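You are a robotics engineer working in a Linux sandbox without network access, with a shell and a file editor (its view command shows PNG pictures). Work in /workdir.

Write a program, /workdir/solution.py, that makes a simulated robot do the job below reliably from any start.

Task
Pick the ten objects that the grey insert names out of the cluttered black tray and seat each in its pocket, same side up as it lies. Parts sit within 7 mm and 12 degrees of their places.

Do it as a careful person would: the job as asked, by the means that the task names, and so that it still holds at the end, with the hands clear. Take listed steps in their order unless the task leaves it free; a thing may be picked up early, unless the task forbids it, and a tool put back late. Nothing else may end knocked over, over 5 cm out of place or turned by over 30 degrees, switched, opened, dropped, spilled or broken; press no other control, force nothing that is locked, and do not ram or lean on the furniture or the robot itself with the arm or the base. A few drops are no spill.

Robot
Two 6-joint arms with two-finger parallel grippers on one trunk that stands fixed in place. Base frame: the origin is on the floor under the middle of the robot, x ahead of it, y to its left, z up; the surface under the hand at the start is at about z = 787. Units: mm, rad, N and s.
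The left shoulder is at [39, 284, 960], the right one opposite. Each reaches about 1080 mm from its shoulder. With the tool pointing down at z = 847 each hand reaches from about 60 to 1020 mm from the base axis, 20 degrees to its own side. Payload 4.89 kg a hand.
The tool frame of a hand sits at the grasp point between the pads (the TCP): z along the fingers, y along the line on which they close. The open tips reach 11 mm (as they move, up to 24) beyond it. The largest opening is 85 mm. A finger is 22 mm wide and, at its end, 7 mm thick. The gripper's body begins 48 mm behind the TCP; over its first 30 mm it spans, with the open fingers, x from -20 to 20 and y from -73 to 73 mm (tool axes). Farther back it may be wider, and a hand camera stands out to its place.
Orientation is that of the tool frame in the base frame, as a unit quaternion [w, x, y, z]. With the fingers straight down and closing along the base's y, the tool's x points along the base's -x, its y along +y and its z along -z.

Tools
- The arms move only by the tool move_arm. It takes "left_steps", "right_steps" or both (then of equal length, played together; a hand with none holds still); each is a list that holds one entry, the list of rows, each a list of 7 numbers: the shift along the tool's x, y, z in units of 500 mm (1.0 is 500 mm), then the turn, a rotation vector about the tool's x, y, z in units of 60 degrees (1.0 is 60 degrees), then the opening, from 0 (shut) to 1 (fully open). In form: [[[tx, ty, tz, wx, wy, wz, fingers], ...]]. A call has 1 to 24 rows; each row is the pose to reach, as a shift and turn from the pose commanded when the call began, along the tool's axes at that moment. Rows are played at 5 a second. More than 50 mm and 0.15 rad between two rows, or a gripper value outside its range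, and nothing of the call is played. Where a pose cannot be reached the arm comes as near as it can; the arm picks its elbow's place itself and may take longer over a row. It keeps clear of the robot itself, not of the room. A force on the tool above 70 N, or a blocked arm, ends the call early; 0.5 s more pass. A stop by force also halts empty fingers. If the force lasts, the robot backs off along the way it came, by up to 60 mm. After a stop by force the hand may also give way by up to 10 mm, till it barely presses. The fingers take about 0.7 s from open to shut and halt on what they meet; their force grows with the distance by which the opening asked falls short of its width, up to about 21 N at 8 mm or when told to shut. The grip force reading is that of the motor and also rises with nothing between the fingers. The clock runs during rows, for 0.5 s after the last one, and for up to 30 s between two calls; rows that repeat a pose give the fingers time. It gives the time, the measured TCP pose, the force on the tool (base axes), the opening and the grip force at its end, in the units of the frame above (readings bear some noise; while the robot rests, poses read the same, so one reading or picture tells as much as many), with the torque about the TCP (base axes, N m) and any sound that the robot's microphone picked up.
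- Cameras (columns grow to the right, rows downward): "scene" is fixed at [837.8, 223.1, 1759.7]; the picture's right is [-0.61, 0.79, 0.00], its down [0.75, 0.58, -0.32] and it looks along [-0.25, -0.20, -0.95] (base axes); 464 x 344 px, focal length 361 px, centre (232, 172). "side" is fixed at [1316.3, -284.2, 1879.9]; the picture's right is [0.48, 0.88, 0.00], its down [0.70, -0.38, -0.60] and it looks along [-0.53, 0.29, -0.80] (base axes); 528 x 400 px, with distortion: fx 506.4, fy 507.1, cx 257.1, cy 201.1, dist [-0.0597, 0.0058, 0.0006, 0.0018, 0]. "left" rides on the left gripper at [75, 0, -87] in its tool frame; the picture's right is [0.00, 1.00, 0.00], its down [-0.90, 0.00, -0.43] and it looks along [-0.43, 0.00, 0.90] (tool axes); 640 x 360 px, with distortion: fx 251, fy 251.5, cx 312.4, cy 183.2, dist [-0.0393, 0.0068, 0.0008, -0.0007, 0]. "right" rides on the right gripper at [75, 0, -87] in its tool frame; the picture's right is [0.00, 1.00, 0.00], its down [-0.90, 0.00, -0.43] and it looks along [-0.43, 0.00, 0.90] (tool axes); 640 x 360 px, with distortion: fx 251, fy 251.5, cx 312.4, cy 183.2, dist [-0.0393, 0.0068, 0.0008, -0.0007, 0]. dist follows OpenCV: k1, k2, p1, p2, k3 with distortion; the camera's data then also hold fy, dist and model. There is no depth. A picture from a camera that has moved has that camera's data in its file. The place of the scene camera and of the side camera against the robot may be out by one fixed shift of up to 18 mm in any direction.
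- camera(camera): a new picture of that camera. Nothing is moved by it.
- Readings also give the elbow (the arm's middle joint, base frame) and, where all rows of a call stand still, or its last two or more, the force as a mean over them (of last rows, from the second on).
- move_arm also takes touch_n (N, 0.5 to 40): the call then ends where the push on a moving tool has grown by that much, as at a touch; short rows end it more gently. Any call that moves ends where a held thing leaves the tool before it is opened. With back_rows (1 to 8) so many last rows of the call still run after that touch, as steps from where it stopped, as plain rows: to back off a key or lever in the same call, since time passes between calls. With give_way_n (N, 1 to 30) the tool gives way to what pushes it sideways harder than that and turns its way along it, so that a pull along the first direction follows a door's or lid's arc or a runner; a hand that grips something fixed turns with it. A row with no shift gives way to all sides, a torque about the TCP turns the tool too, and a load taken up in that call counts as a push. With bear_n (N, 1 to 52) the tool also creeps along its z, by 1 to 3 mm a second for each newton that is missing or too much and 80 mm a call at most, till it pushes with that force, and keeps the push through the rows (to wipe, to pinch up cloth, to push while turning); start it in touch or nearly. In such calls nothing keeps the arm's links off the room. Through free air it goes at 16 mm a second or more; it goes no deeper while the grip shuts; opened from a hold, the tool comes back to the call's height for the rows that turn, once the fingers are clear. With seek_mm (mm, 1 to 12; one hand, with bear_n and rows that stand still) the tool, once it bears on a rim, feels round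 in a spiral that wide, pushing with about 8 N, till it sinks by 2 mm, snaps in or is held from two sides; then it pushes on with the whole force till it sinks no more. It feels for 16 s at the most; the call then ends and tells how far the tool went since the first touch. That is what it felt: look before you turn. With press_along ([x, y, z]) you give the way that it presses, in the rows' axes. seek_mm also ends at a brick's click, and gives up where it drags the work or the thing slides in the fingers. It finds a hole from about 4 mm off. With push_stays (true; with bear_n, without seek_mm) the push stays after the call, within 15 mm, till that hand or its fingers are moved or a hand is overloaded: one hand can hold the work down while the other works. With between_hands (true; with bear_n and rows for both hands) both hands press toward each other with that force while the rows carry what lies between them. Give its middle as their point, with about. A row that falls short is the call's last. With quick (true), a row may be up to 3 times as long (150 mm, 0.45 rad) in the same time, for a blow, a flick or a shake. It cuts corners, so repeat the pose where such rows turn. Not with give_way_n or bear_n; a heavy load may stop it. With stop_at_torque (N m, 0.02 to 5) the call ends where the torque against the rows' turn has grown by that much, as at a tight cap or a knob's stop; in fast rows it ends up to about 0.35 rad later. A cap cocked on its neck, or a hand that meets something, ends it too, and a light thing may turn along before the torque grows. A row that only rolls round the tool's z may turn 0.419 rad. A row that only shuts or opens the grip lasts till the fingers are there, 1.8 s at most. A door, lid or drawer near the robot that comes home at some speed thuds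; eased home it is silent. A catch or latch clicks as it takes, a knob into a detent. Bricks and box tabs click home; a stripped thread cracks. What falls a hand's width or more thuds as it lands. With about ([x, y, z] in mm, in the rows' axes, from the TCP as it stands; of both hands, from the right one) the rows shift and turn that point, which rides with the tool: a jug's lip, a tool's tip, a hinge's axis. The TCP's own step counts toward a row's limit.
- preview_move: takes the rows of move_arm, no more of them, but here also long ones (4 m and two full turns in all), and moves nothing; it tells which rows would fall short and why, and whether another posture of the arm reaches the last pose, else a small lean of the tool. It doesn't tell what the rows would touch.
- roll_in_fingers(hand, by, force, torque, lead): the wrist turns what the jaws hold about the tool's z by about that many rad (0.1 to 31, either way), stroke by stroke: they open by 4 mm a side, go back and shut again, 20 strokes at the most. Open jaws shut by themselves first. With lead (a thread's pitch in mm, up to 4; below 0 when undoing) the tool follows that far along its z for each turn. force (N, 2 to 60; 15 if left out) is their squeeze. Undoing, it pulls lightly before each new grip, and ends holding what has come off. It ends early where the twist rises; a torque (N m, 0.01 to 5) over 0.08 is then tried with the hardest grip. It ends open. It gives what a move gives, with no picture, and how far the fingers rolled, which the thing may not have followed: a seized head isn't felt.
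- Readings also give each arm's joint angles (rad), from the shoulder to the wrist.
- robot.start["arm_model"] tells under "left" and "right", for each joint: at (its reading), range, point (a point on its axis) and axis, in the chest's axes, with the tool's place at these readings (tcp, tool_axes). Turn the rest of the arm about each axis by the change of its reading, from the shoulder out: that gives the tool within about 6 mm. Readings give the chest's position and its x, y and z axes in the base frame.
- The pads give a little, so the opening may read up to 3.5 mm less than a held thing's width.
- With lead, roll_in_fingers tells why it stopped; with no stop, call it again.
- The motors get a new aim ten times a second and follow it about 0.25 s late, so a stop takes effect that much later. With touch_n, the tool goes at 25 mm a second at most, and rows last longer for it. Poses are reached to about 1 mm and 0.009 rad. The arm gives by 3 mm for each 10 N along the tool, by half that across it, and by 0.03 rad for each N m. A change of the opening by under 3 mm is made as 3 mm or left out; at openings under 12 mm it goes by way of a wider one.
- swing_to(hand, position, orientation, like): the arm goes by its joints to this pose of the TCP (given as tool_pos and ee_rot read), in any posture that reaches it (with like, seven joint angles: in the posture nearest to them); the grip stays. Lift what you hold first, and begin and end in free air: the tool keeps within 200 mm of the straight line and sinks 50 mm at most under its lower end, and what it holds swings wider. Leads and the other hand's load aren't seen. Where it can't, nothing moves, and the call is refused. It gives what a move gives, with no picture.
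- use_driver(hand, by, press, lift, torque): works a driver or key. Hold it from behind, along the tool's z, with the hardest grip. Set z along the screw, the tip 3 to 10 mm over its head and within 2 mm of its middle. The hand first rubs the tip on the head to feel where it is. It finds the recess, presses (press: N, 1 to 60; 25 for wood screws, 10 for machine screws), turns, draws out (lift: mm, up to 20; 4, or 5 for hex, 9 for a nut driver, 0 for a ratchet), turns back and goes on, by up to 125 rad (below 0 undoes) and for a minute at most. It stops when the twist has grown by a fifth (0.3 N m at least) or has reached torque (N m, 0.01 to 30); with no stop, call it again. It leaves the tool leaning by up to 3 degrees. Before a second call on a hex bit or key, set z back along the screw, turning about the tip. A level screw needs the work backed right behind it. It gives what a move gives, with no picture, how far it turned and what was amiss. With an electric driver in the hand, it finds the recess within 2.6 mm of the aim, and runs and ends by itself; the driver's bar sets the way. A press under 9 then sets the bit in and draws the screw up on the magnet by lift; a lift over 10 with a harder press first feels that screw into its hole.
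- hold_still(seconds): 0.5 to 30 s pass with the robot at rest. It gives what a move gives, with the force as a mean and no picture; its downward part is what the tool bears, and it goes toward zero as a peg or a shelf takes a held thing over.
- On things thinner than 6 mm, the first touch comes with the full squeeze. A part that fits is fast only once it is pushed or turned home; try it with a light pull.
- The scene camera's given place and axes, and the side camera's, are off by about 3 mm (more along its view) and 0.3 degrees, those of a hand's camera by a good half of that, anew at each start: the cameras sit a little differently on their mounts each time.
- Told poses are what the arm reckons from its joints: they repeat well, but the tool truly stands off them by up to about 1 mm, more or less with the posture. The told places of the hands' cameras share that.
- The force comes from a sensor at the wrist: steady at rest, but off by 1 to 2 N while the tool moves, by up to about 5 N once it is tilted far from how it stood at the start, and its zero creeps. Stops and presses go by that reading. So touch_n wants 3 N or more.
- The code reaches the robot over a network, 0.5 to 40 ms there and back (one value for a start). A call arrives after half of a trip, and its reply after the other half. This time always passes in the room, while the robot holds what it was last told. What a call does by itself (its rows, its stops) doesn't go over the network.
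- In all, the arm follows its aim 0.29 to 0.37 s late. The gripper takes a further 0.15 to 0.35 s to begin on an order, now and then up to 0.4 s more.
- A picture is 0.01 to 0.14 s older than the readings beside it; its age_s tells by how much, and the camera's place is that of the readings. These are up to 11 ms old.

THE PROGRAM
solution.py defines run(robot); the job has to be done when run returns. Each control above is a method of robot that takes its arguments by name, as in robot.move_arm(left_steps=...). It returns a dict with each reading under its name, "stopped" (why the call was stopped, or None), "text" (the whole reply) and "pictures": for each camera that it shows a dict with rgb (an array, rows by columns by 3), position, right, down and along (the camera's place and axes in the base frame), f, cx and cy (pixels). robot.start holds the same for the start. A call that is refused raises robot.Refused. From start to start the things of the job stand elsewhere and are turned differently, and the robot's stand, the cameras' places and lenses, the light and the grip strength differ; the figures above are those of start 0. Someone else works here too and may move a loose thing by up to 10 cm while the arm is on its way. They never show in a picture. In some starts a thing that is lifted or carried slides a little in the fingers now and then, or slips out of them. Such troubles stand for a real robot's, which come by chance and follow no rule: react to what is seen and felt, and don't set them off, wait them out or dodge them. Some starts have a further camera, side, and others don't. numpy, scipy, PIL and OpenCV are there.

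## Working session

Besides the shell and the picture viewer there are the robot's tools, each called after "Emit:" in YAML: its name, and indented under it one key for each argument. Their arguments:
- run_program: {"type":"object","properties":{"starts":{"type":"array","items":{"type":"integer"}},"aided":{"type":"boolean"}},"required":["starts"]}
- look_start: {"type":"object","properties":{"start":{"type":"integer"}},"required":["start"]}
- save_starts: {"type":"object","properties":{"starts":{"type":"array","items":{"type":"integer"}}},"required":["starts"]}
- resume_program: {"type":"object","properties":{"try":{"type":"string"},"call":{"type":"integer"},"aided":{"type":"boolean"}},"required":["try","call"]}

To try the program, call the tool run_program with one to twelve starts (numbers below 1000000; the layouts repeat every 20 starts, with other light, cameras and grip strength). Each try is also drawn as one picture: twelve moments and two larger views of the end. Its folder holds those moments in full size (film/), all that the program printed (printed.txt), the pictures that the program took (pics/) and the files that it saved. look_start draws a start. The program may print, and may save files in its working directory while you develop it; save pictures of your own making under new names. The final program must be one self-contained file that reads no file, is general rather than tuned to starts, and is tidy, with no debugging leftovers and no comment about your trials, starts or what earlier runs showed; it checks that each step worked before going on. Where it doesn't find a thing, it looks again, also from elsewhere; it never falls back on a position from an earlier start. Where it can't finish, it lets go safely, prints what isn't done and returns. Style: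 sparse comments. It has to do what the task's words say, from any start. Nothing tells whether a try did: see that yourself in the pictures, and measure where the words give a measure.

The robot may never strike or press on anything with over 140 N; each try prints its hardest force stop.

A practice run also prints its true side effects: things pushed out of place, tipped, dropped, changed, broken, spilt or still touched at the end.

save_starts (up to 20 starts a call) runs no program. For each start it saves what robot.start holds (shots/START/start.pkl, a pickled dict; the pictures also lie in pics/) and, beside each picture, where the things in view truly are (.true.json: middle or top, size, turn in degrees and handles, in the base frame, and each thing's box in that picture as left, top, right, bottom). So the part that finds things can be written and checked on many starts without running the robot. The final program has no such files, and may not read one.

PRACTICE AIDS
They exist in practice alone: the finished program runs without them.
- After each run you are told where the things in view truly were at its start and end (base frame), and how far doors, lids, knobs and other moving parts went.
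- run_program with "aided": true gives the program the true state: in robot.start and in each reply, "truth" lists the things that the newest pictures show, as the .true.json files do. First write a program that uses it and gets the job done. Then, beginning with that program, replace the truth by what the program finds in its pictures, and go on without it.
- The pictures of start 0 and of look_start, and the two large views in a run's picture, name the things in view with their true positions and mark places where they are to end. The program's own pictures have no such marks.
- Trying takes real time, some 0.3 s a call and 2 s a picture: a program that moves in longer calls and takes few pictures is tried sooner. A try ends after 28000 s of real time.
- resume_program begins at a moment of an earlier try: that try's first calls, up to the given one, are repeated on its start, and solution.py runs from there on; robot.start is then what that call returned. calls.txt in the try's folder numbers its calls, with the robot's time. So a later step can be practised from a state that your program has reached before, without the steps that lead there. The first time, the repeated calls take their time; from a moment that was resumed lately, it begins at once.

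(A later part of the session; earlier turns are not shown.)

```bash
cd /workdir && wc -l src/*.py && cat build.py && cat src/f_job.py
```

```text
  306 src/a_geom.py
  156 src/b_models.py
  333 src/c_vision.py
  177 src/d_arm.py
  461 src/e_plan.py
  519 src/f_job.py
 1952 total
import sys,glob,argparse
p=argparse.ArgumentParser(); p.add_argument('--final',action='store_true'); p.add_argument('--resume'); p.add_argument('--extra'); p.add_argument('--calls',default=330); p.add_argument('--clock',default=800)
a=p.parse_args()
s=''.join(open(f).read() for f in sorted(glob.glob('/workdir/src/*.py')))
if not a.final:
    s+=f"\n_MAXCALLS={a.calls}\n_MAXCLOCK={a.clock}\n_RESUME={open(a.resume,'rb').read().hex() if a.resume else ''!r}\n"
    s+="import builtins as _b\n_LF=[]\ndef print(*a,**k):\n    if not _LF: _LF.append(open('log.txt','w'))\n    _b.print(*a,file=_LF[0],flush=True)\n    if a and not str(a[0]).startswith(('   #','FIT','OUT','SEARCH','PLAN','CAL','===')): _b.print(*a)\n"
    s+=open('/workdir/dev/hooks.py').read()
    if a.extra: s+=open(a.extra).read()
compile(s,'solution.py','exec'); open('/workdir/solution.py','w').write(s); print(len(s.split('\n')),'lines')


# ---------------------------------------------------------------- finding things

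# Far pockets first; in the tray, each part frees the ones after it.
ORDER = ("spool", "cross", "statuette", "hex", "step block", "stamp", "figure", "tape", PACK, "connector")
PLAINEST_FIRST = ("figure", PACK, "hex", "spool", "step block", "statuette", "connector", "tape", "cross", "stamp")
GLIMPSED, SEEN, SURE = 0.42, 0.53, 0.7
SETTLED = (5, 5, 1, 1.5, 1.5, 5)


@lru_cache(maxsize=None)
def attitudes_of(name):
    """Likely attitudes in groups: one for each way to lie, upright first, and last the leaning ones."""
    period = SYMMETRY.get(name, 360)
    leans = np.array([turn(Y, tilt) @ turn(Z, roll) for tilt in range(15, 150, 15)
                      for roll in np.arange(0, period, 15 / np.sin(np.radians(tilt)))])
    step = 15 if name in ROUND else 7.5
    groups = [np.array([turn(Z, heading) @ way for heading in np.arange(0, period if is_upright(way) else 360, step)])
              for way in ways_to_lie(name) if way[2, 2] > -0.95 or name == PACK]
    return groups + [np.vstack([turn(Z, heading) @ leans for heading in range(0, 360, 15)])]


def by_its_print(views, frame):
    """The card's outline fits either way round and either side up; the marks on it tell which is right."""
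    card = plane_grid(np.arange(-50, 51, 2), np.arange(-42, 43, 2), 0).reshape(-1, 3)

    def patch(x, y, length, width):
        return (2 * np.abs(card[:, :2] - (x, y)) < (length, width)).all(1)

    def match(view, at):
        hole, barcode, hooks = patch(-43, -21, 10, 18), patch(-10, 23, 16, 28), patch(4, 3, 48, 44)
        marks = card[hole | (barcode if apply(inverse(at), view.eye)[2] > 0 else hooks)]
        blue = np.where(view.blocked, np.float32(0.5), view.colour("blue"))
        return (0.5 - sample(blue, view.project(apply(at, marks)), outside=0.5)).sum()

    twins = [frame @ pose(CARD, turn(axis, 180)) for axis in (0 * Z, Z, X, Y)]
    return max(twins, key=lambda at: sum(match(view, at) for view in views)) @ pose(-CARD)


class Observer:
    """Keeps the scene up to date with the cameras."""

    def __init__(self, link, arms):
        self.link, self.arms, self.scene = link, arms, Scene()
        self.last_seen = {}
        self.first_survey = None

    def use(self, arm):
        for other in self.arms:
            if other is not arm:
                other.park()
        return arm

    def look(self, target, distance, slant=0.0, arms=None):
        options = [(*arm.viewpoint(np.array(target), distance, slant), arm) for arm in arms or self.arms]
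        cost, tool, arm = min(options, key=lambda option: option[0] + option[2].parked)
        if cost == np.inf:
            raise Stuck("no hand can look there")
        self.use(arm).travel(tool, WIDEST)
        return arm.picture()

    def sweep(self):
        """Pictures from high over the whole table."""
        for x, y in ((800, -300), (480, -300), (480, 0), (800, 0), (800, 300), (480, 300)):
            yield self.look((x, y, FLOOR_Z), 420)

    def find_furniture(self):
        views = []
        for camera, picture in self.link.readings["pictures"].items():
            views.append(View(picture))
            if camera in ("left", "right"):
                tool = views[-1].camera @ inverse(CAMERA_MOUNT)
                views[-1].block([apply(tool, solid) for solid in finger_solids(WIDEST)], 10)
        for again in (False, True):
            views = list(self.sweep()) if again else views
            insert, tray = find_insert(views), find_tray(views)
            if insert.support > 0.25:
                view = self.look(insert.frame[:3, 3], 380)
                insert = align(INSERT, [view], insert.frame, insert.frame, STANDING, 24)
            if insert.support > 0.6:
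                self.scene.insert, self.scene.tray = insert.frame, tray.frame
                return
        raise Stuck("the insert was not found")

    def front(self):
        """The x up to which the table is free of the tray and the insert."""
        return min(apply(frame, np.insert(edge, 2, 0, axis=1))[:, 0].min()
                   for frame, edge in ((self.scene.insert, INSERT_EDGE), (self.scene.tray, TRAY_EDGE))) - 30

    def calibrate(self, arm):
        for back, aside in ((130, 150), (170, 300), (90, 50)):
            position = (max(self.front() - back, 290), aside * arm.sign, 940)
            self.use(arm).travel(pose(position, turn(Y, 25) @ DOWN), WIDEST)
            if arm.calibrate():
                return

    def survey(self):
        """Find the tray and the parts in it."""
        scene, views = self.scene, []
        for arm in reversed(self.arms):
            if self.first_survey is None:
                self.calibrate(arm)
            for along in (-110, 40):
                target = np.r_[scene.tray[:2, 3], INSERT_Z] + (along, 90 * arm.sign, 0)
                views.append(self.look(target, 330, arms=[arm]))
        before, tray = scene.parts, find_tray(views)
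        scene.parts = {name: frame for name, frame in before.items() if not scene.in_tray(frame[:3, 3])}
        change = tray.frame @ inverse(scene.tray) if tray.support > GLIMPSED else pose()
        scene.tray = change @ scene.tray
        for name in PLAINEST_FIRST:
            if name not in scene.parts:
                guesses = [change @ before[name]] if name in before else []
                fit = self.search(name, views, scene.tray[:3, 3], 260, guesses, True)
                if fit.support > GLIMPSED:
                    scene.parts[name] = fit.frame
                    scene.cleared[map_cells(apply(fit.frame, SHAPES[name].skin))] = 1
        self.first_survey = self.first_survey or (views, scene.tray, scene.others(None))

    def fit(self, name, views, guess, slack, reach=8):
        scene = self.scene
        if name in ROUND and is_upright(guess):
            slack = (*slack[:5], 0.01)
        in_the_way = [(shape, frame) for shape, frame in scene.others(name)
                      if apply(frame, shape.corners)[:, 2].max() > middle(name, guess)[2]]
        ground = INSERT_Z - 1 if scene.beyond_insert(middle(name, guess)) < -15 else 0
        fit = fit_shape(SHAPES[name], views, guess, slack, reach, in_the_way, ground=ground)
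        if name == "tape" and misfit(name, fit.frame, scene.place(name))[0] < 8:
            # Its empty pocket is a red disc too.
            fit = fit._replace(support=fit.support ** 1.7)
        return fit

    def settle(self, name, views, guess):
        """Fit a part freely, but take it to lie flat where that fits about as well."""
        scene, fit = self.scene, self.fit(name, views, guess, LOOSE, 14 if SHAPES[name].radius > 50 else 8)
        if fit.support < 0.3:
            return fit
        frame, centre = by_its_print(views, fit.frame) if name == PACK else fit.frame, SHAPES[name].middle
        if name in SYMMETRY and frame[2, 2] < -0.35:
            frame = frame @ pose(centre, turn(X, 180)) @ pose(-centre)
        fit = self.fit(name, views, frame, LOOSE, 4)
        ups = [same @ way[2] for way in ways_to_lie(name) for same in symmetries(name)]
        up = max((fit.frame[:3, :3] @ up for up in ups), key=lambda up: up[2])
        flat = scene.stand(SHAPES[name], middle(name, fit.frame), swing(up, Z) @ fit.frame[:3, :3])
        if max(misfit(name, flat, fit.frame)) < 16:
            lying = self.fit(name, views, flat, STANDING)
            fit = lying if lying.support > fit.support - 0.08 else fit
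        return fit._replace(support=fit.support * scene.plausibility(name, fit.frame))

    def apart_from_clutter(self, name, fit):
        """Discount a fit to something else that has lain in the tray all along."""
        if self.first_survey is None or fit.support < GLIMPSED or not self.scene.in_tray(fit.frame[:3, 3]):
            return fit
        views, tray, parts = self.first_survey
        then = tray @ inverse(self.scene.tray) @ fit.frame
        decoy = fit_shape(SHAPES[name], views, then, (1, 1, 0.5, 0.5, 0.5, 0.5), 4, parts)
        return fit._replace(support=fit.support - max(decoy.support - 0.15, 0))

    def search(self, name, views, point, reach, guesses=(), as_laid_out=False):
        """The best fit of a part within reach of a point; as laid out, it stands upright in the tray."""
        scene, shape, groups = self.scene, SHAPES[name], attitudes_of(name)

        def candidates():
            yield guesses
            marks = [(floor, scene.insert) for floor in POCKET_FLOORS]
            evidences = [evidence(view, shape, scene.others(name), marks) for view in views]
            steps = np.arange(-reach, reach, 6)
            space = np.stack([plane_grid(point[0] + steps, point[1] + steps, z)
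                              for z in np.arange(TABLE_Z, CLUTTER_Z + (0 if as_laid_out else 30), 6)], 2)
            cells = space.reshape(-1, 3)
            free = (cells[:, 2] > scene.floor(cells)) & (scene.in_tray(cells) | (not as_laid_out))
            for rank, blob in enumerate(blobs(views, evidences, shape, space, free.reshape(space.shape[:3]))[:14]):
                for group in groups[:1] if as_laid_out or rank > 5 else groups:
                    leaning = group is groups[-1]
                    distinct, count = [], (5 if leaning else 2) * (3 if rank < 2 else 1)
                    for frame in propose(views, evidences, shape, blob, group):
                        if len(distinct) < count and all(max(misfit(name, frame, known)) > 25 for known in distinct):
                            distinct.append(frame)
                    yield [frame if leaning else scene.stand(shape, middle(name, frame), frame[:3, :3])
                           for frame in distinct]

        best = Fit(None, 0.0)
        for frames in candidates():
            for frame in frames:
                fit = self.fit(name, views, frame, STANDING) if as_laid_out else self.settle(name, views, frame)
                if fit.support > best.support + 0.02:
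                    best = max(best, self.apart_from_clutter(name, fit), key=lambda one: one.support)
            if best.support > (SURE if as_laid_out else SURE + 0.08):
                break
        if name == PACK and best.support > 0:
            best = best._replace(frame=by_its_print(views, best.frame))
        return best

    def examine(self, name, point, guesses=()):
        """Look for a part near a point from two sides. Notes its pose if it is there."""
        views = [self.look(point, 300, slant) for slant in (-20, 20)]
        fit = self.search(name, views, point, 220, guesses)
        if fit.support > 0.3 and (fit.support < SURE or np.linalg.norm(middle(name, fit.frame) - point) > 70):
            point = middle(name, fit.frame)
            views += [self.look(point, 230, slant) for slant in (24, -24)]
            fit = self.search(name, views, point, 150, [fit.frame])
        if fit.support > SEEN:
            self.scene.parts[name] = fit.frame
        return fit.support > SEEN

    def locate(self, name):
        if name in self.last_seen and self.examine(name, self.last_seen[name]):
            return
        self.survey()
        if name not in self.scene.parts:
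            fit = self.search(name, list(self.sweep()), (700, 0), 600)
            if fit.support < 0.3 or not self.examine(name, middle(name, fit.frame), [fit.frame]):
                raise Stuck("it was not found")

    def lose_sight_of(self, name, point):
        self.scene.parts.pop(name, None)
        self.last_seen[name] = np.r_[point[:2], INSERT_Z]

    def check(self, name, views, expected, slack=SETTLED):
        """See where a part lies. Returns whether that is where it was expected."""
        fit = self.fit(name, views, expected, slack)
        self.scene.parts[name] = fit.frame
        if fit.support > SEEN and max(misfit(name, fit.frame, expected)) < (12 if name == PACK else 5):
            return True
        self.lose_sight_of(name, middle(name, expected))
        self.examine(name, self.last_seen[name], [expected, fit.frame])
        return False

    def in_hand(self, name, arm, view, held):
        """The held part's pose in the tool frame, as the hand's camera shows it."""
        shape, tool = SHAPES[name], arm.tool_in(view)
        pads = tool @ pose((0, 0, tip_length(arm.width) - 8))
        best = fit_shape(shape, [view], tool @ held, (0.5, 0.3, 0.5, 0.5, 1, 0.5), 4, pivot=pads)
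        best = best if best.support > 0.3 else Fit(tool @ held, 0.25)
        for slid, pitch in ((0, 0), (7, 0), (3, 15), (3, -15), (3, 30), (3, -30)):
            if best.support > SURE:
                break
            guess = pads @ pose(slid * Z, turn(Y, pitch)) @ inverse(pads) @ tool @ held
            fit = fit_shape(shape, [view], guess, (3, 0.4, 3, 1.2, 3, 1.2), 14, pivot=pads)
            best = fit if fit.support > best.support + 0.1 else best
        return inverse(tool) @ best.frame

    def fit_insert(self, views, in_the_way):
        scene = self.scene
        return align(INSERT, views, scene.insert, scene.insert, STANDING, 8, [*scene.others(None), *in_the_way])

    def refit_insert(self, views, in_the_way=()):
        """Bring the insert's pose up to date. Returns how it has moved."""
        scene, fit = self.scene, self.fit_insert(views, in_the_way)
        if fit.support < SEEN:
            rough = find_insert([*views, View(self.link.picture("scene"))]).frame
            fit = max(fit, align(INSERT, views, rough, rough, STANDING, 24, in_the_way), key=lambda one: one.support)
            if fit.support < GLIMPSED:
                raise Setback("the insert is out of sight")
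        change = fit.frame @ inverse(scene.insert)
        scene.parts = {name: change @ frame if scene.on_insert(frame) else frame for name, frame in scene.parts.items()}
        scene.insert = fit.frame
        return change

    def table_spot(self):
        return np.array([np.clip(self.front() - 110, 340, 480), 0, TABLE_Z])

    def bare_spot(self, radius=85):
        """A place on the table where nothing lies, or None."""
        near = self.table_spot()
        view = self.look(near, 330)
        _, saturation, value = view.hsv
        disc = np.insert(np.vstack([polygon(r, 60) for r in np.arange(0, radius, 6)]), 2, 0, axis=1)
        for offset in sorted(plane_grid(np.arange(-40, 41, 20), np.arange(-200, 201, 25), 0).reshape(-1, 3),
                             key=np.linalg.norm):
            pixels = view.project(near + offset + disc)
            shades = sample(value, pixels)
            if (sample(saturation, pixels).max() < 0.25 and 0.45 * np.median(shades) < shades.min()
                    and shades.max() < 1.8 * np.median(shades)):
                return near + offset
        return None

    def review(self):
        """Look the insert over and see where each part on it lies."""
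        scene = self.scene
        views = [self.look(apply(scene.insert, (x, y, 0)), 290) for x, y in ((90, 50), (90, -60), (-90, 0))]
        self.refit_insert(views)
        for name in ORDER:
            if scene.is_seated(name):
                self.check(name, views, scene.parts[name])


# ---------------------------------------------------------------- the job

class Job:
    MOST_MOVES = 700

    def __init__(self, robot):
        self.link = Link(robot)
        self.arms = [Arm(self.link, "left"), Arm(self.link, "right")]
        self.eyes = Observer(self.link, self.arms)
        self.scene = self.eyes.scene
        self.failed_holds = {name: [] for name in ORDER}

    def plan(self, name):
        """A plan that takes the part to its pocket, or first to the table if that is much easier."""
        scene, frame = self.scene, self.scene.parts[name]
        skin = apply(scene.place(name), SHAPES[name].skin)
        if scene.from_parts(np.vstack([skin + height * Z for height in (0, 15, 30)]), name) < 0:
            raise Stuck("another part lies over its pocket")
        planner = planner_for(name, frame)(scene, name, self.arms, self.failed_holds[name])
        plan = planner.direct(frame)
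        limit = plan.cost if plan else 30
        if limit > 3.5 and planner.by_way_of(self.eyes.table_spot(), frame, limit):
            spot = self.eyes.bare_spot()
            plan = (spot is not None and planner.by_way_of(spot, frame, limit)) or plan
        if plan is None:
            raise Stuck("there is no room to take it")
        return plan

    def approach(self, name, plan):
        """Bring the hand over the part, and make sure that it is still there."""
        arm, frame = self.eyes.use(plan.arm), self.scene.parts[name]
        arm.travel(arm.raised(shifted(frame @ plan.hold, 70 * Z), arm.TRAVEL_Z), plan.opening)
        view = arm.picture()
        fit = self.eyes.fit(name, [view], frame, STANDING)
        if fit.support > GLIMPSED and max(misfit(name, fit.frame, frame)) < 5:
            self.scene.parts[name] = fit.frame
            return
        self.eyes.lose_sight_of(name, middle(name, frame))
        found = self.eyes.examine(name, self.eyes.last_seen[name], [frame, fit.frame])
        if found and self.scene.in_tray(frame[:3, 3]) and misfit(name, self.scene.parts[name], frame)[0] > 12:
            self.eyes.survey()
        raise Setback("it is not where it seemed to be")

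    def grasp(self, name, plan):
        """Close the fingers on the part. Returns its pose in the tool frame."""
        arm, frame = plan.arm, self.scene.parts[name]
        tool = frame @ plan.hold
        self.eyes.lose_sight_of(name, middle(name, frame))
        arm.feel(arm.raised(tool, arm.tool[2, 3] - 10), tool, force=5)
        if arm.tool[2, 3] - tool[2, 3] < 0.5 * plan.grip.depth + 1:
            arm.set_opening(0)
            if abs(arm.width - plan.grip.width) < 2.5 + 0.1 * plan.grip.width:
                held = inverse(arm.tool) @ frame
                held[1, 3] = inverse(plan.hold)[1, 3]
                return pose(held[:3, 3], plan.hold[:3, :3].T)
            arm.set_opening(plan.opening)
        self.failed_holds[name].append(plan.hold)
        raise Setback("the fingers did not get round it")

    def hover(self, name, arm, held, goal):
        """Carry the part over its goal. Returns the view from there, and the goal as that shows it."""
        scene = self.scene
        arm.move(*Planner(scene, name).carry(arm, held, goal @ inverse(held)), pause=2)
        if not arm.is_holding:
            raise Setback("it slipped out of the fingers")
        view = arm.picture()
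        if not scene.on_insert(goal):
            return view, goal
        if self.eyes.fit_insert([view], [(SHAPES[name], arm.tool @ held)]).support < SEEN:
            arm.move(shifted(arm.tool, 60 * Z), pause=2)
            view = arm.picture()
        with suppress(Setback):
            goal = self.eyes.refit_insert([view], [(SHAPES[name], arm.tool @ held)]) @ goal
        return view, goal

    def lower(self, name, arm, held, goal):
        """Lower the held part until it rests at the goal, feeling round for a pocket's opening."""
        pivot = pose(middle(name, held))
        tools = (goal @ inverse(held) @ pivot @ pose(rotation=turn(Y, lean)) @ inverse(pivot)
                 for lean in (0, 4, -4, 8, -8))
        tool = next((tool for tool in tools if arm.strain(shifted(tool, 20 * Z)) < np.inf), None)
        short = Planner(self.scene, name).release(goal, inverse(held), arm.width)[0]
        if tool is None or short > 15:
            raise Setback("it has turned too far in the fingers")
        rim = self.scene.ground(middle(name, goal)) - lowest(name, goal)
        lined_up = shifted(tool, max(arm.tool[2, 3] - tool[2, 3] - 15, rim + 10) * Z)
        across = unit(tool[:3, 1] * (1, 1, 0))
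        for x, y in ((0, 0), (2.2, 0), (-2.2, 0), (0, 2.2), (0, -2.2), (4.4, 0), (-4.4, 0)):
            nudge = x * np.cross(across, Z) + y * across
            arm.feel(shifted(lined_up, nudge), shifted(tool, nudge + (short - 1.5) * Z))
            left = arm.tool[2, 3] - tool[2, 3]
            if left < max(rim - 8, short + 1.5, 5):
                return True
            lined_up = shifted(tool, (max(left, rim) + 4) * Z)
            arm.move(arm.raised(arm.tool, lined_up[2, 3]))
            if not arm.is_holding:
                break
        return False

    def deliver(self, name, plan, held):
        arm, goal = plan.arm, plan.goal
        for _ in range(3):
            aimed, (view, goal) = goal, self.hover(name, arm, held, goal)
            held = self.eyes.in_hand(name, arm, view, held)
            if misfit(name, goal, aimed)[0] < 8 and self.lower(name, arm, held, goal):
                return goal
        raise Setback("it does not go in")

    def put_back(self, name, arm, held, tool):
        """Return whatever the hand still holds to where it was taken."""
        arm.set_opening(0)
        if arm.is_holding:
            with suppress(Setback):
                arm.move(*Planner(self.scene, name).carry(arm, held, tool))
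            with suppress(Setback):
                arm.feel(shifted(arm.tool, (tool[2, 3] - arm.tool[2, 3] - 4) * Z))
            arm.let_go()
        self.eyes.lose_sight_of(name, arm.tool[:3, 3])

    def transfer(self, name):
        plan = self.plan(name)
        self.approach(name, plan)
        arm, frame = plan.arm, self.scene.parts[name]
        held = self.grasp(name, plan)
        freed = shifted(arm.tool, plan.sidestep + 2 * Z)
        try:
            if plan.sidestep.any():
                arm.move(shifted(arm.tool, 2 * Z), freed, step=6)
            arm.move(shifted(freed, self.scene.lift(name, frame)), step=18)
            goal = self.deliver(name, plan, held)
        except Setback:
            self.put_back(name, arm, held, freed)
            raise
        arm.let_go()
        self.failed_holds[name].clear()
        self.eyes.check(name, [arm.picture()], goal)

    def pinch(self, plan):
        arm, frame = plan.arm, self.scene.parts[PACK]
        tool = frame @ plan.hold
        self.eyes.lose_sight_of(PACK, frame[:3, 3])
        self.failed_holds[PACK].append(plan.hold)
        arm.feel(tool @ PackPlanner.BACK, tool, force=5)
        if np.linalg.norm(arm.tool[:3, 3] - tool[:3, 3]) > 0.36 * plan.grip.depth:
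            arm.move(arm.tool @ PackPlanner.BACK, step=10)
            raise Setback("the fingers did not get round the card")
        arm.set_opening(0)

    def deliver_pack(self, plan, held):
        arm, landing = plan.arm, PackPlanner.landing(plan.grip, PackPlanner.DIP)
        dipped = self.hover(PACK, arm, held, plan.goal @ landing)[1]
        tool = dipped @ inverse(held)
        arm.feel(arm.raised(tool, arm.tool[2, 3] - 10), shifted(tool, 2 * Z), force=3)
        if arm.tool[2, 3] - tool[2, 3] > 25:
            raise Setback("something is in its way")
        return dipped @ inverse(landing) @ PackPlanner.landing(plan.grip) @ pose(1.5 * plan.grip.axis)

    def transfer_pack(self):
        plan = self.plan(PACK)
        self.approach(PACK, plan)
        self.pinch(plan)
        arm, roll = plan.arm, 0 if plan.hold[2, 1] > 0 else 180
        held, drawn = inverse(PackPlanner.swung(plan.grip, roll)), shifted(arm.tool, 10 * Z + plan.sidestep)
        try:
            arm.move(drawn, step=6)
            arm.move(shifted(drawn, self.scene.lift(PACK, drawn @ held)), step=18)
            if not arm.is_holding or arm.width > 4:
                raise Setback("the card is not in the fingers")
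            self.failed_holds[PACK].clear()
            landed = self.deliver_pack(plan, held)
        except Setback:
            self.put_back(PACK, arm, held, drawn)
            raise
        self.eyes.lose_sight_of(PACK, landed[:3, 3])
        arm.set_opening(plan.opening)
        arm.feel(landed @ PackPlanner.round_edge(plan.grip, roll))
        arm.move(arm.tool @ PackPlanner.BACK, step=10)
        self.eyes.check(PACK, [self.eyes.look(middle(PACK, landed), 230, arms=[arm])], landed)

    def nudge_pack(self, arm, start, end):
        self.eyes.use(arm).travel(arm.raised(start, arm.TRAVEL_Z), 0)
        if arm.feel(start):
            arm.move(end, step=2, pause=1, touch_n=3.5)
            arm.move(shifted(arm.tool, 4 * unit(start[:3, 3] - end[:3, 3])), step=2)
        place = self.scene.place(PACK)
        views = [self.eyes.look(middle(PACK, place), 230, arms=[arm])]
        self.eyes.refit_insert(views)
        self.eyes.check(PACK, views, self.scene.place(PACK))

    def seat(self, name):
        scene = self.scene
        for _ in range(9):
            if scene.is_seated(name) or self.link.moves > self.MOST_MOVES:
                return
            try:
                if name not in scene.parts:
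                    self.eyes.locate(name)
                elif planner_for(name, scene.parts[name]) is not PackPlanner:
                    self.transfer(name)
                else:
                    nudge = PackPlanner(scene, PACK, self.arms).nudge(scene.parts[PACK])
                    self.nudge_pack(*nudge) if nudge else self.transfer_pack()
            except Setback as setback:
                print(f"{name}: {setback}")
                if isinstance(setback, Stuck):
                    return

    def work(self):
        self.eyes.find_furniture()
        self.eyes.survey()
        for _ in range(3):
            for name in ORDER:
                self.seat(name)
            self.eyes.review()
            if all(self.scene.is_seated(name) for name in ORDER):
                return
            for name in ORDER:
                if name in self.scene.parts and not self.scene.is_seated(name):
                    self.eyes.lose_sight_of(name, middle(name, self.scene.parts[name]))


def run(robot):
    job = Job(robot)
    try:
        job.work()
    except Setback as setback:
        print(f"Stopped: {setback}")
    for arm in job.arms:
        with suppress(Setback):
            arm.park()
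    missing = [name for name in ORDER if not job.scene.is_seated(name)]
    print("Not seated: " + ", ".join(missing) if missing else "All ten parts are seated.")
```

```bash
cd /workdir && cat src/e_plan.py
```

```text
# ---------------------------------------------------------------- the scene, and how to move a part in it

LEANS = np.array([pose(rotation=turn(Y, lean))
                  for lean in (0, 8, -8, 16, -16, 24, -24, 32, -32, 42, -42, 50, -50, 56, -56)])


@lru_cache(maxsize=None)
def pocket_chart():
    chart = np.zeros((300, 400), np.uint8)
    for pocket in POCKETS.values():
        cv2.fillPoly(chart, [np.round(pocket.outline + pocket.centre + INSERT_EDGE[2]).astype(np.int32)], 1)
    return grow(chart, 3)


class Scene:
    def __init__(self):
        self.insert = self.tray = None
        self.parts = {}
        self.cleared = np.zeros((len(MAP_X), len(MAP_Y)), np.uint8)

    def others(self, name):
        return [(SHAPES[other], frame) for other, frame in self.parts.items() if other != name]

    def place(self, name):
        return self.insert @ pose((*POCKETS[name].centre, POCKET_Z - INSERT_Z))

    def is_seated(self, name):
        distance, degrees = misfit(name, self.parts[name], self.place(name)) if name in self.parts else (np.inf, 0)
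        return distance < {PACK: 3.2, "stamp": 4.5}.get(name, 5.5) and degrees < 8

    def on_insert(self, frame):
        return self.beyond_insert(frame[:3, 3]) < 0

    def in_tray(self, point):
        return self.beyond_tray_floor(point) < 35

    def beyond_insert(self, points):
        return (np.abs(apply(inverse(self.insert), points)[..., :2]) - INSERT_EDGE[2]).max(-1)

    def beyond_tray_floor(self, points):
        x, y, _ = np.moveaxis(apply(inverse(self.tray), points), -1, 0)
        return np.maximum(np.abs(x) - TRAY_FLOOR[0], np.abs(y) - TRAY_FLOOR[1] * (1 + TRAY_TAPER * x))

    def ground(self, points):
        """The height of the furniture under each point, with the pockets taken as filled."""
        insert, tray = self.beyond_insert(points), self.beyond_tray_floor(points)
        in_tray = np.clip(FLOOR_Z + tray / TRAY_SLOPE, FLOOR_Z, RIM_Z)
        x, y, _ = np.moveaxis(apply(inverse(self.insert), points), -1, 0)
        on_board = (x > BOARD_FRONT) & (y > BOARD_SIDES[0]) & (y < BOARD_SIDES[1])
        return np.select([tray < 44, insert < 0, on_board], [in_tray, INSERT_Z, BOARD_Z], TABLE_Z)

    def above_ground(self, points):
        gaps = points[:, 2] - self.ground(points)
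        tray = self.beyond_tray_floor(points)
        return np.where((tray > 0) & (tray < 30), 0.45 * gaps, gaps).min()

    def from_parts(self, points, without):
        gaps = [gap_to(shape, frame, points) for shape, frame in self.others(without)]
        return min(gaps, default=Shape.MARGIN)

    def floor(self, points):
        """Like the ground, but with the pockets open and a little wider than they are."""
        x, y = np.clip(apply(inverse(self.insert), points)[..., :2] + INSERT_EDGE[2], 0, (399, 299)).astype(int).T
        return self.ground(points) - (INSERT_Z - POCKET_Z) * pocket_chart()[y, x].T

    def plausibility(self, name, frame):
        """From 0 for a pose in which a part would be sunk in something or afloat, to 1."""
        skin = apply(frame, SHAPES[name].skin)
        tray = self.beyond_tray_floor(skin)
        certainty = np.select([tray < 0, tray < 28, tray < 50], [1, 0.2, 0], 1)
        between = self.from_parts(skin, name)
        sunk = min(np.percentile((skin[:, 2] - self.floor(skin)) * certainty, 2), 0.6 * between)
        afloat = ramp(min(self.above_ground(skin), between), 7, 14)
        return ramp(sunk, -12, -4) * (1 - afloat * (0.1 if self.in_tray(frame[:3, 3]) else 0.4))

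    def is_cluttered(self, points):
        """Unknown things may stand in the tray and on the insert's other side."""
        away = (points - self.insert[:3, 3]) @ unit((self.insert - self.tray)[:3, 3] * (1, 1, 0))
        return (self.beyond_tray_floor(points) < 0) | ((self.beyond_insert(points) > 25) & (away > 90))

    def is_unknown(self, points):
        return self.is_cluttered(points) & (grow(self.cleared, 6)[map_cells(points)] == 0)

    def above_clutter(self, points):
        return (points[self.is_cluttered(points), 2] - CLUTTER_Z).min(initial=50)

    def relief(self, name):
        """Charts of the height that a carried part has to stay above, and of how bad a fall would be there."""
        cells, size = plane_grid(MAP_X, MAP_Y, 0), SHAPES[name].radius / MAP_CELL
        ground = self.ground(cells)
        hazard = 0.3 + 0.5 * (ground > INSERT_Z) + 2.5 * self.is_unknown(cells)
        height = np.where(self.is_cluttered(cells) | (self.beyond_tray_floor(cells) < 25), CLUTTER_Z, ground)
        for shape, frame in self.others(name):
            skin = apply(frame, shape.skin)
            np.maximum.at(height, map_cells(skin), skin[:, 2])
            hazard[map_cells(skin)] = 1.2
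        hazard += 0.006 * (ndimage.maximum_filter(height, round(2 * size + 5)) - ground)
        return ndimage.maximum_filter(height, 5), ndimage.gaussian_filter(hazard, 2 + 0.3 * size)

    def lift(self, name, frame):
        """The rise that takes a part clear of what lies round it."""
        point = middle(name, frame)
        around = CLUTTER_Z + 12 if self.in_tray(point) else self.ground(point) + 30
        return max(around - lowest(name, frame), 30) * Z

    def stand(self, shape, point, attitude):
        frame = pose(point - attitude @ shape.middle, attitude)
        skin = apply(frame, np.vstack([shape.corners, shape.skin]))
        floor = FLOOR_Z if self.in_tray(point) else self.floor(skin)
        return shifted(frame, (floor - skin[:, 2]).max() * Z)


def map_cells(points):
    return tuple(np.clip(np.rint((points[..., k] - axis[0]) / MAP_CELL), 0, len(axis) - 1).astype(int)
                 for k, axis in enumerate((MAP_X, MAP_Y)))


def safest_way(hazard, start, end):
    """The corners of the way of three legs that gathers the least hazard."""
    low, high = np.sort([start[:2], end[:2]], 0)
    lattice = plane_grid(np.arange(high[0], low[0] - 150, -30), np.linspace(low[1], high[1], 10), 0)
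    corners = np.vstack([start[:2], end[:2], lattice.reshape(-1, 3)[:, :2]])
    legs = corners[None] - corners[:, None]
    passed = corners[:, None] + np.linspace(0.025, 0.975, 20)[:, None, None, None] * legs
    costs = hazard[map_cells(passed)].mean(0) * np.linalg.norm(legs, axis=2)
    first, second = np.unravel_index((costs[0][:, None] + costs + costs[1]).argmin(), costs.shape)
    return corners[[0, first, second, 1]]


def gap_to(shape, frame, points):
    points = apply(inverse(frame), points)
    near = points[np.linalg.norm(points - shape.middle, axis=1) < shape.radius + Shape.MARGIN]
    return shape.distance(near).min(initial=Shape.MARGIN)


@lru_cache(maxsize=None)
def symmetries(name):
    return [turn(Z, heading) for heading in range(0, 360, SYMMETRY.get(name, 360))]


def equivalents(name, frame):
    return [frame @ pose(rotation=same) for same in symmetries(name)]


def lowest(name, frame):
    return apply(frame, SHAPES[name].corners)[:, 2].min()


def middle(name, frame):
    return apply(frame, SHAPES[name].middle)


def misfit(name, frame, goal):
    """How far a part is from a pose, in mm and in degrees."""
    if name in ROUND:
        degrees = angle(frame[:3, 2], goal[:3, 2])
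    else:
        turned = goal[:3, :3].T @ frame[:3, :3]
        degrees = np.degrees(min(np.linalg.norm(rotvec(same @ turned)) for same in symmetries(name)))
    return np.linalg.norm(middle(name, frame) - middle(name, goal)), degrees


def tilt_from(name, frame, attitude):
    """By how many degrees a part has to tip to have the same side up as in that attitude."""
    return min(angle(frame[2, :3], same @ attitude[2]) for same in symmetries(name))


def is_upright(frame):
    return angle(frame[:3, 2], Z) < 20


@lru_cache(maxsize=None)
def ways_to_lie(name):
    """An attitude for each side that the part can rest on."""
    ways = [np.eye(3)]
    for up in SHAPES[name].rests:
        if min(tilt_from(name, swing(up, Z), way) for way in ways) > 18:
            ways.append(swing(up, Z))
    return ways


def turning_cost(frame, goal):
    return 0.6 * np.linalg.norm(rotvec(goal @ inverse(frame)))


def tightness(gap, roomy=7.0, limit=-0.5):
    return np.inf if gap < limit else 2.5 * ramp(gap, roomy, limit) ** 2


@lru_cache(maxsize=None)
def all_grips(name):
    """The usual grips, and poorer ones on any two faces that the pads can lie on."""
    inner, grips = SHAPES[name].inner, list(GRIPS[name])
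    for axis in () if name in (*SYMMETRY, PACK) else (X, Y, Z):
        along, across = inner @ axis, inner * (1 - axis)
        for spot in thinned(across, 14):
            spot = across[np.linalg.norm(across - spot, axis=1) < 12].mean(0)
            tip, pad = (along[np.linalg.norm(across - spot, axis=1) < radius] for radius in (4, 11))
            if len(tip) and np.ptp(pad) < min(np.ptp(tip) + 3, 75):
                centre = spot + axis * (pad.min() + pad.max()) / 2
                grips.append(Grip(centre, axis, np.ptp(pad) + 2, 6, 6 + np.linalg.norm(centre - inner.mean(0)) / 15))
    return grips


def holds(name, frame, grips):
    """Each way to take the part as it lies: the grip, and the tool's pose in the part's frame."""
    found, up = {}, frame[2, :3]
    for grip, same, side in product(grips, symmetries(name), (1, -1)):
        closing = side * same @ grip.axis
        if abs(closing @ up) > 0.75:
            continue
        down = unit(closing * (closing @ up) - up)
        upright = pose(same @ grip.centre, np.array([np.cross(closing, down), closing, down]).T)
        for hold in upright @ LEANS @ pose((grip.depth - tip_length(grip.width)) * Z):
            found[(hold.round(3) + 0.0).tobytes()] = grip, hold
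    return list(found.values())


Plan = namedtuple("Plan", "cost arm grip hold opening sidestep goal")


class Planner:
    """Chooses the arm, the hold and the way out for one part."""

    def __init__(self, scene, name, arms=(), failed=()):
        self.scene, self.name, self.shape, self.arms, self.failed = scene, name, SHAPES[name], arms, failed

    def doubt(self, grip, hold):
        """The grip's own cost, and more for each time that a hold like this has failed."""
        differences = [np.abs(bad - hold) for bad in self.failed]
        return grip.cost + sum(2.5 for apart in differences if apart[:3, :3].max() < 0.3 and apart.max() < 5)

    def crowding(self, tool, opening):
        """The cost of coming straight down to this pose past the other parts and the clutter."""
        scene, fingers, wrist = self.scene, apply(tool, finger_points(opening)), apply(tool, WRIST_POINTS)
        swept = np.vstack([fingers, fingers + 12 * Z, fingers + 28 * Z, wrist])
        gap = scene.from_parts(swept, self.name)
        if self.name != PACK and PACK in scene.parts:
            gap = min(gap, gap_to(UNDER_CARD, scene.parts[PACK], fingers))
        return (tightness(gap) + tightness(scene.above_ground(wrist), 20, 4)
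                + tightness(scene.above_clutter(wrist), 0, -22))

    def sidestep(self, frame):
        """The least level shift that frees the part from under others, or None."""
        skin = apply(frame, self.shape.skin)
        lying = self.scene.from_parts(skin, self.name)
        for distance in (0, 10, 18, 26):
            options = []
            for shift in np.insert(polygon(distance, 16 if distance else 1), 2, 0, axis=1):
                rising = np.vstack([skin + shift + height * Z for height in (5, 12, 20, 32, 48)])
                sliding = np.vstack([skin + shift / 2, skin + shift]) + 2 * Z
                if distance == 0 or (self.scene.from_parts(sliding, self.name) > min(lying, 2) - 1
                                     and self.scene.above_ground(sliding) > -1):
                    options.append((self.scene.from_parts(rising, self.name), shift))
            gap, shift = max(options, key=lambda option: option[0], default=(-np.inf, None))
            if gap > (3 if distance else min(lying - 1.5, 1.5)):
                return shift
        return None

    def entry(self, frame, grip, hold):
        """The cost of reaching round the part, and the best opening for it."""
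        tool, options = frame @ hold, []
        for margin, cost in ((15, 0), (11, 0.25), (8, 0.6)):
            opening = round(grip.width + margin)
            fingers = apply(tool, finger_points(opening))
            cost += 1.6 * tightness(self.scene.above_ground(fingers), 5, -3)
            cost += tightness(gap_to(self.shape, frame, np.vstack([fingers, apply(tool, WRIST_POINTS)])), 2, -2)
            options.append((cost + self.crowding(tool, opening) if cost < np.inf else cost, opening))
            if options[-1][0] < 0.25:
                break
        return min(options)

    def release(self, goal, hold, width):
        """How far above the goal the fingers have to let go, and the cost of that."""
        tool, opening = goal @ hold, round(min(width + 10, WIDEST))
        short = max(1.5 - self.scene.above_ground(apply(tool, finger_points(round(width)))), 0)
        return short, 0.4 * tightness(11 - short, 8, 0) + self.crowding(shifted(tool, short * Z), opening)

    def carry(self, arm, held, end):
        """Tool poses that bring the held part over a tool pose, low and over even ground as far as may be."""
        height, hazard = self.scene.relief(self.name)
        start, clearance = arm.tool, 10 + 0.25 * self.shape.radius
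        corners = safest_way(hazard, middle(self.name, start @ held), middle(self.name, end @ held))
        run = np.r_[0, np.linalg.norm(np.diff(corners, axis=0), axis=1).cumsum()]
        body = np.vstack([apply(held, self.shape.skin), finger_points(round(arm.width)), WRIST_POINTS])
        tools = [start] + arm.between(start, end, np.inf, int(run[-1] / 40) + 1)
        for index, gone in enumerate(np.linspace(0, run[-1], len(tools))):
            over = [np.interp(gone, run, column) for column in corners.T] + [INSERT_Z]
            tool = shifted(tools[index], over - middle(self.name, tools[index] @ held))
            points = apply(tool, body)
            tools[index] = shifted(tool, ((height[map_cells(points)] - points[:, 2]).max() + clearance) * Z)
        tools[-1] = arm.raised(tools[-1], end[2, 3] + 34 + clearance)
        levels = ndimage.grey_closing(ndimage.maximum_filter1d([tool[2, 3] for tool in tools], 3), 3)
        return [arm.raised(tool, level) for tool, level in zip(tools, levels)]

    def plan(self, frame, grips, goals, limit):
        """The cheapest way to one of the (cost, pose) goals, if any costs less than the limit."""
        sidestep, options = self.sidestep(frame), holds(self.name, frame, grips)
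        if sidestep is None or not options or not goals:
            return None
        in_part = np.array([hold for _, hold in options])

        def effort(arm, at):
            tools = at @ in_part
            tilt = np.degrees(np.arccos(np.clip(-tools[:, 2, 2], -1, 1)))
            return (np.maximum(arm.strain(tools), arm.strain(pose(100 * Z) @ tools))
                    + np.where(tilt < 58, 0.01 * tilt + (tilt / 42) ** 2, np.inf))

        own = np.array([self.doubt(grip, hold) for grip, hold in options])
        costs = np.array([own + effort(arm, frame)
                          + [cost + turning_cost(frame, goal) + effort(arm, goal) for cost, goal in goals]
                          for arm in self.arms])
        best, entries, releases = None, {}, 0
        for index in zip(*np.unravel_index(np.argsort(costs, axis=None), costs.shape)):
            if costs[index] >= limit or releases > 300:
                break
            arm, goal, (grip, hold) = self.arms[index[0]], goals[index[1]][1], options[index[2]]
            if index[2] not in entries:
                entries[index[2]] = self.entry(frame, grip, hold)
            cost, opening = entries[index[2]]
            cost += costs[index]
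            if cost < limit:
                releases += 1
                cost += self.release(goal, hold, grip.width)[1]
            if cost < limit:
                best, limit = Plan(cost, arm, grip, hold, opening, sidestep, goal), cost - 0.15
        return best

    def places(self):
        """The goals in the pocket. Where it is no trouble, a round part keeps its heading."""
        return [(1.5 * (self.name in ROUND and turned > 0), place)
                for turned, place in enumerate(equivalents(self.name, self.scene.place(self.name)))]

    def stops(self, spot, attitude):
        period = SYMMETRY.get(self.name, 360) if is_upright(attitude) else 360
        return [self.scene.stand(self.shape, spot, turn(Z, heading) @ attitude) for heading in range(0, period, 30)]

    def stages(self, stops, grips, goals):
        """The stops from which the part can go on to a goal, as goals themselves."""
        onward = [(self.plan(stop, grips, goals, 20), stop) for stop in stops]
        return [(plan.cost + 1, same) for plan, stop in onward if plan for same in equivalents(self.name, stop)]

    def direct(self, frame):
        return self.plan(frame, all_grips(self.name), self.places(), 14)

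    def by_way_of(self, spot, frame, limit):
        """The first step of the cheapest way that sets the part down on the table, to take it again there."""
        if self.name != PACK and self.sidestep(frame) is None:
            return None
        goals, best = self.places(), None
        for attitude in sorted(ways_to_lie(self.name), key=lambda way: round(angle(way[2], Z) / 30)):
            stages = self.stages(self.stops(spot, attitude), GRIPS[self.name], goals)
            best = self.plan(frame, all_grips(self.name), stages, best.cost if best else limit) or best
            goals += stages
            if is_upright(frame) or self.name == PACK or (best and best.cost < 9):
                break
        return best


class TurnOverPlanner(Planner):
    """A pack that lies on its card is taken by the blister and leant on its hanger edge, from where it tips over."""

    def direct(self, frame):
        return None

    def by_way_of(self, spot, frame, limit):
        goals = [(0, stop) for stop in self.stops(spot, turn(Y, -70))]
        goals += self.stages(self.stops(spot, turn(X, 180)), BLISTER_GRIPS, goals)
        return self.plan(frame, BLISTER_GRIPS, goals, limit)


class PackPlanner(Planner):
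    """The pack's card is too wide for the jaws. They come at a slant round one of its edges, and as they shut and
    rise the card swings into line with them. It is set down far end first, and then nudged to the middle."""
    BACK, DIP = pose(-45 * Z), 36

    @staticmethod
    def at_edge(grip, slant):
        across = np.cross(Z, grip.axis)
        return pose(grip.centre, turn(across, slant) @ np.array([across, Z, grip.axis]).T)

    @classmethod
    def round_edge(cls, grip, roll, slant=45):
        opening = grip.depth + 14
        return cls.at_edge(grip, slant) @ pose((0, opening / 2 - 3, grip.depth - tip_length(opening)), turn(Z, roll))

    @classmethod
    def swung(cls, grip, roll):
        return cls.at_edge(grip, 0) @ pose((grip.depth - tip_length(0)) * Z, turn(Z, roll))

    @staticmethod
    def landing(grip, dip=0):
        """The pack's pose from its goal, with the far edge of the blister short of the pocket's wall."""
        foot = BLISTER * (1, 1, 0) + grip.axis * BLISTER_SIZE / 2
        to_wall = ((POCKETS[PACK].outline - foot[:2]) @ grip.axis[:2]).max()
        return pose(foot + (to_wall - 14.3) * grip.axis - Y, turn(np.cross(Z, grip.axis), dip)) @ pose(-foot)

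    def entry(self, frame, grip, hold):
        """The cost of reaching round the edge, and how far the pack is then drawn out of the clutter."""
        tool, opening = frame @ hold, grip.depth + 14

        def hindrance(at):
            fingers = apply(at, finger_points(opening))
            return (tightness(self.scene.above_ground(fingers), 5, -1) + self.crowding(at, opening)
                    + 1.5 * self.scene.is_unknown(fingers).mean())

        cost, draw = max(hindrance(tool), hindrance(tool @ self.BACK)), -35 * frame[:3, :3] @ grip.axis
        if cost == np.inf or not self.scene.in_tray(frame[:3, 3]):
            return cost, 0 * draw
        drawn = max(cost, hindrance(shifted(tool, draw + 10 * Z)))
        return (drawn, draw) if drawn < cost + 3 else (cost + 3, 0 * draw)

    def plan(self, frame, grips, goals, limit):
        best = None
        for grip, roll, slant in product(grips, (0, 180), (45, 30, 15, 0)):
            hold, opening = self.round_edge(grip, roll, slant), grip.depth + 14
            tool = frame @ hold
            own = self.doubt(grip, hold) + tightness(60 - angle(tool[:3, 2], -Z), 12, 0) + 0.01 * slant
            entry, draw = self.entry(frame, grip, hold) if own < limit else (np.inf, None)
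            if own + entry >= limit:
                continue
            flat = self.landing(grip) @ self.round_edge(grip, roll)
            dipped = self.landing(grip, self.DIP) @ self.swung(grip, roll)
            for arm, (cost, goal) in product(self.arms, goals):
                tools = np.array([tool, goal @ flat, goal @ dipped])
                cost += own + entry + np.maximum(arm.strain(tools), arm.strain(pose(110 * Z) @ tools)).mean()
                cost += turning_cost(frame, goal) + (self.crowding(tools[1], opening) if cost < limit else 0)
                if cost < limit:
                    best, limit = Plan(cost, arm, grip, hold, opening, draw, goal), cost
        return best

    def nudge(self, frame):
        """The arm and the two tool poses of a push with shut fingers on the card's edge, if it is near its place."""
        place = self.scene.place(PACK)
        lying = inverse(place) @ frame
        off = (apply(lying, BLISTER * (1, 1, 0)) - BLISTER)[:2]
        if np.abs(off).max() > 24 or abs(rotvec(lying)[2]) > np.radians(7) or angle(lying[:3, 2], Z) > 25:
            return None
        axis = np.where(off > 4, 20 + off, np.abs(off)).argmax()
        way, along = -np.sign(off[axis]) * np.eye(3)[axis], np.eye(3)[1 - axis]
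        best, limit = None, 12
        for arm, heading, aside in product(self.arms, range(0, 360, 90), (0, -10, 10)):
            rotation = turn(Z, heading) @ DOWN
            narrow = abs(rotation[:, 0] @ way)
            edge = CARD - way * CARD_SIZE / 2 + along * (BLISTER - CARD + aside)
            stand_off = tip_length(0) * Z - (6 + 5 * narrow) * way - 6 * Z
            end = place @ pose(edge + along * (*off, 0) + stand_off, rotation)
            start = shifted(end, place[:3, :3] @ way * (min((apply(lying, edge) - edge) @ way, 0) - 9))
            cost = (arm.strain(np.array([start, shifted(start, 80 * Z)])).max() + self.crowding(start, 0)
                    + 0.3 * narrow + 0.05 * abs(aside))
            if cost < limit:
                best, limit = (arm, start, end), cost
        return best


def planner_for(name, frame):
    if name != PACK:
        return Planner
    return PackPlanner if frame[2, 2] > -0.5 else TurnOverPlanner
```

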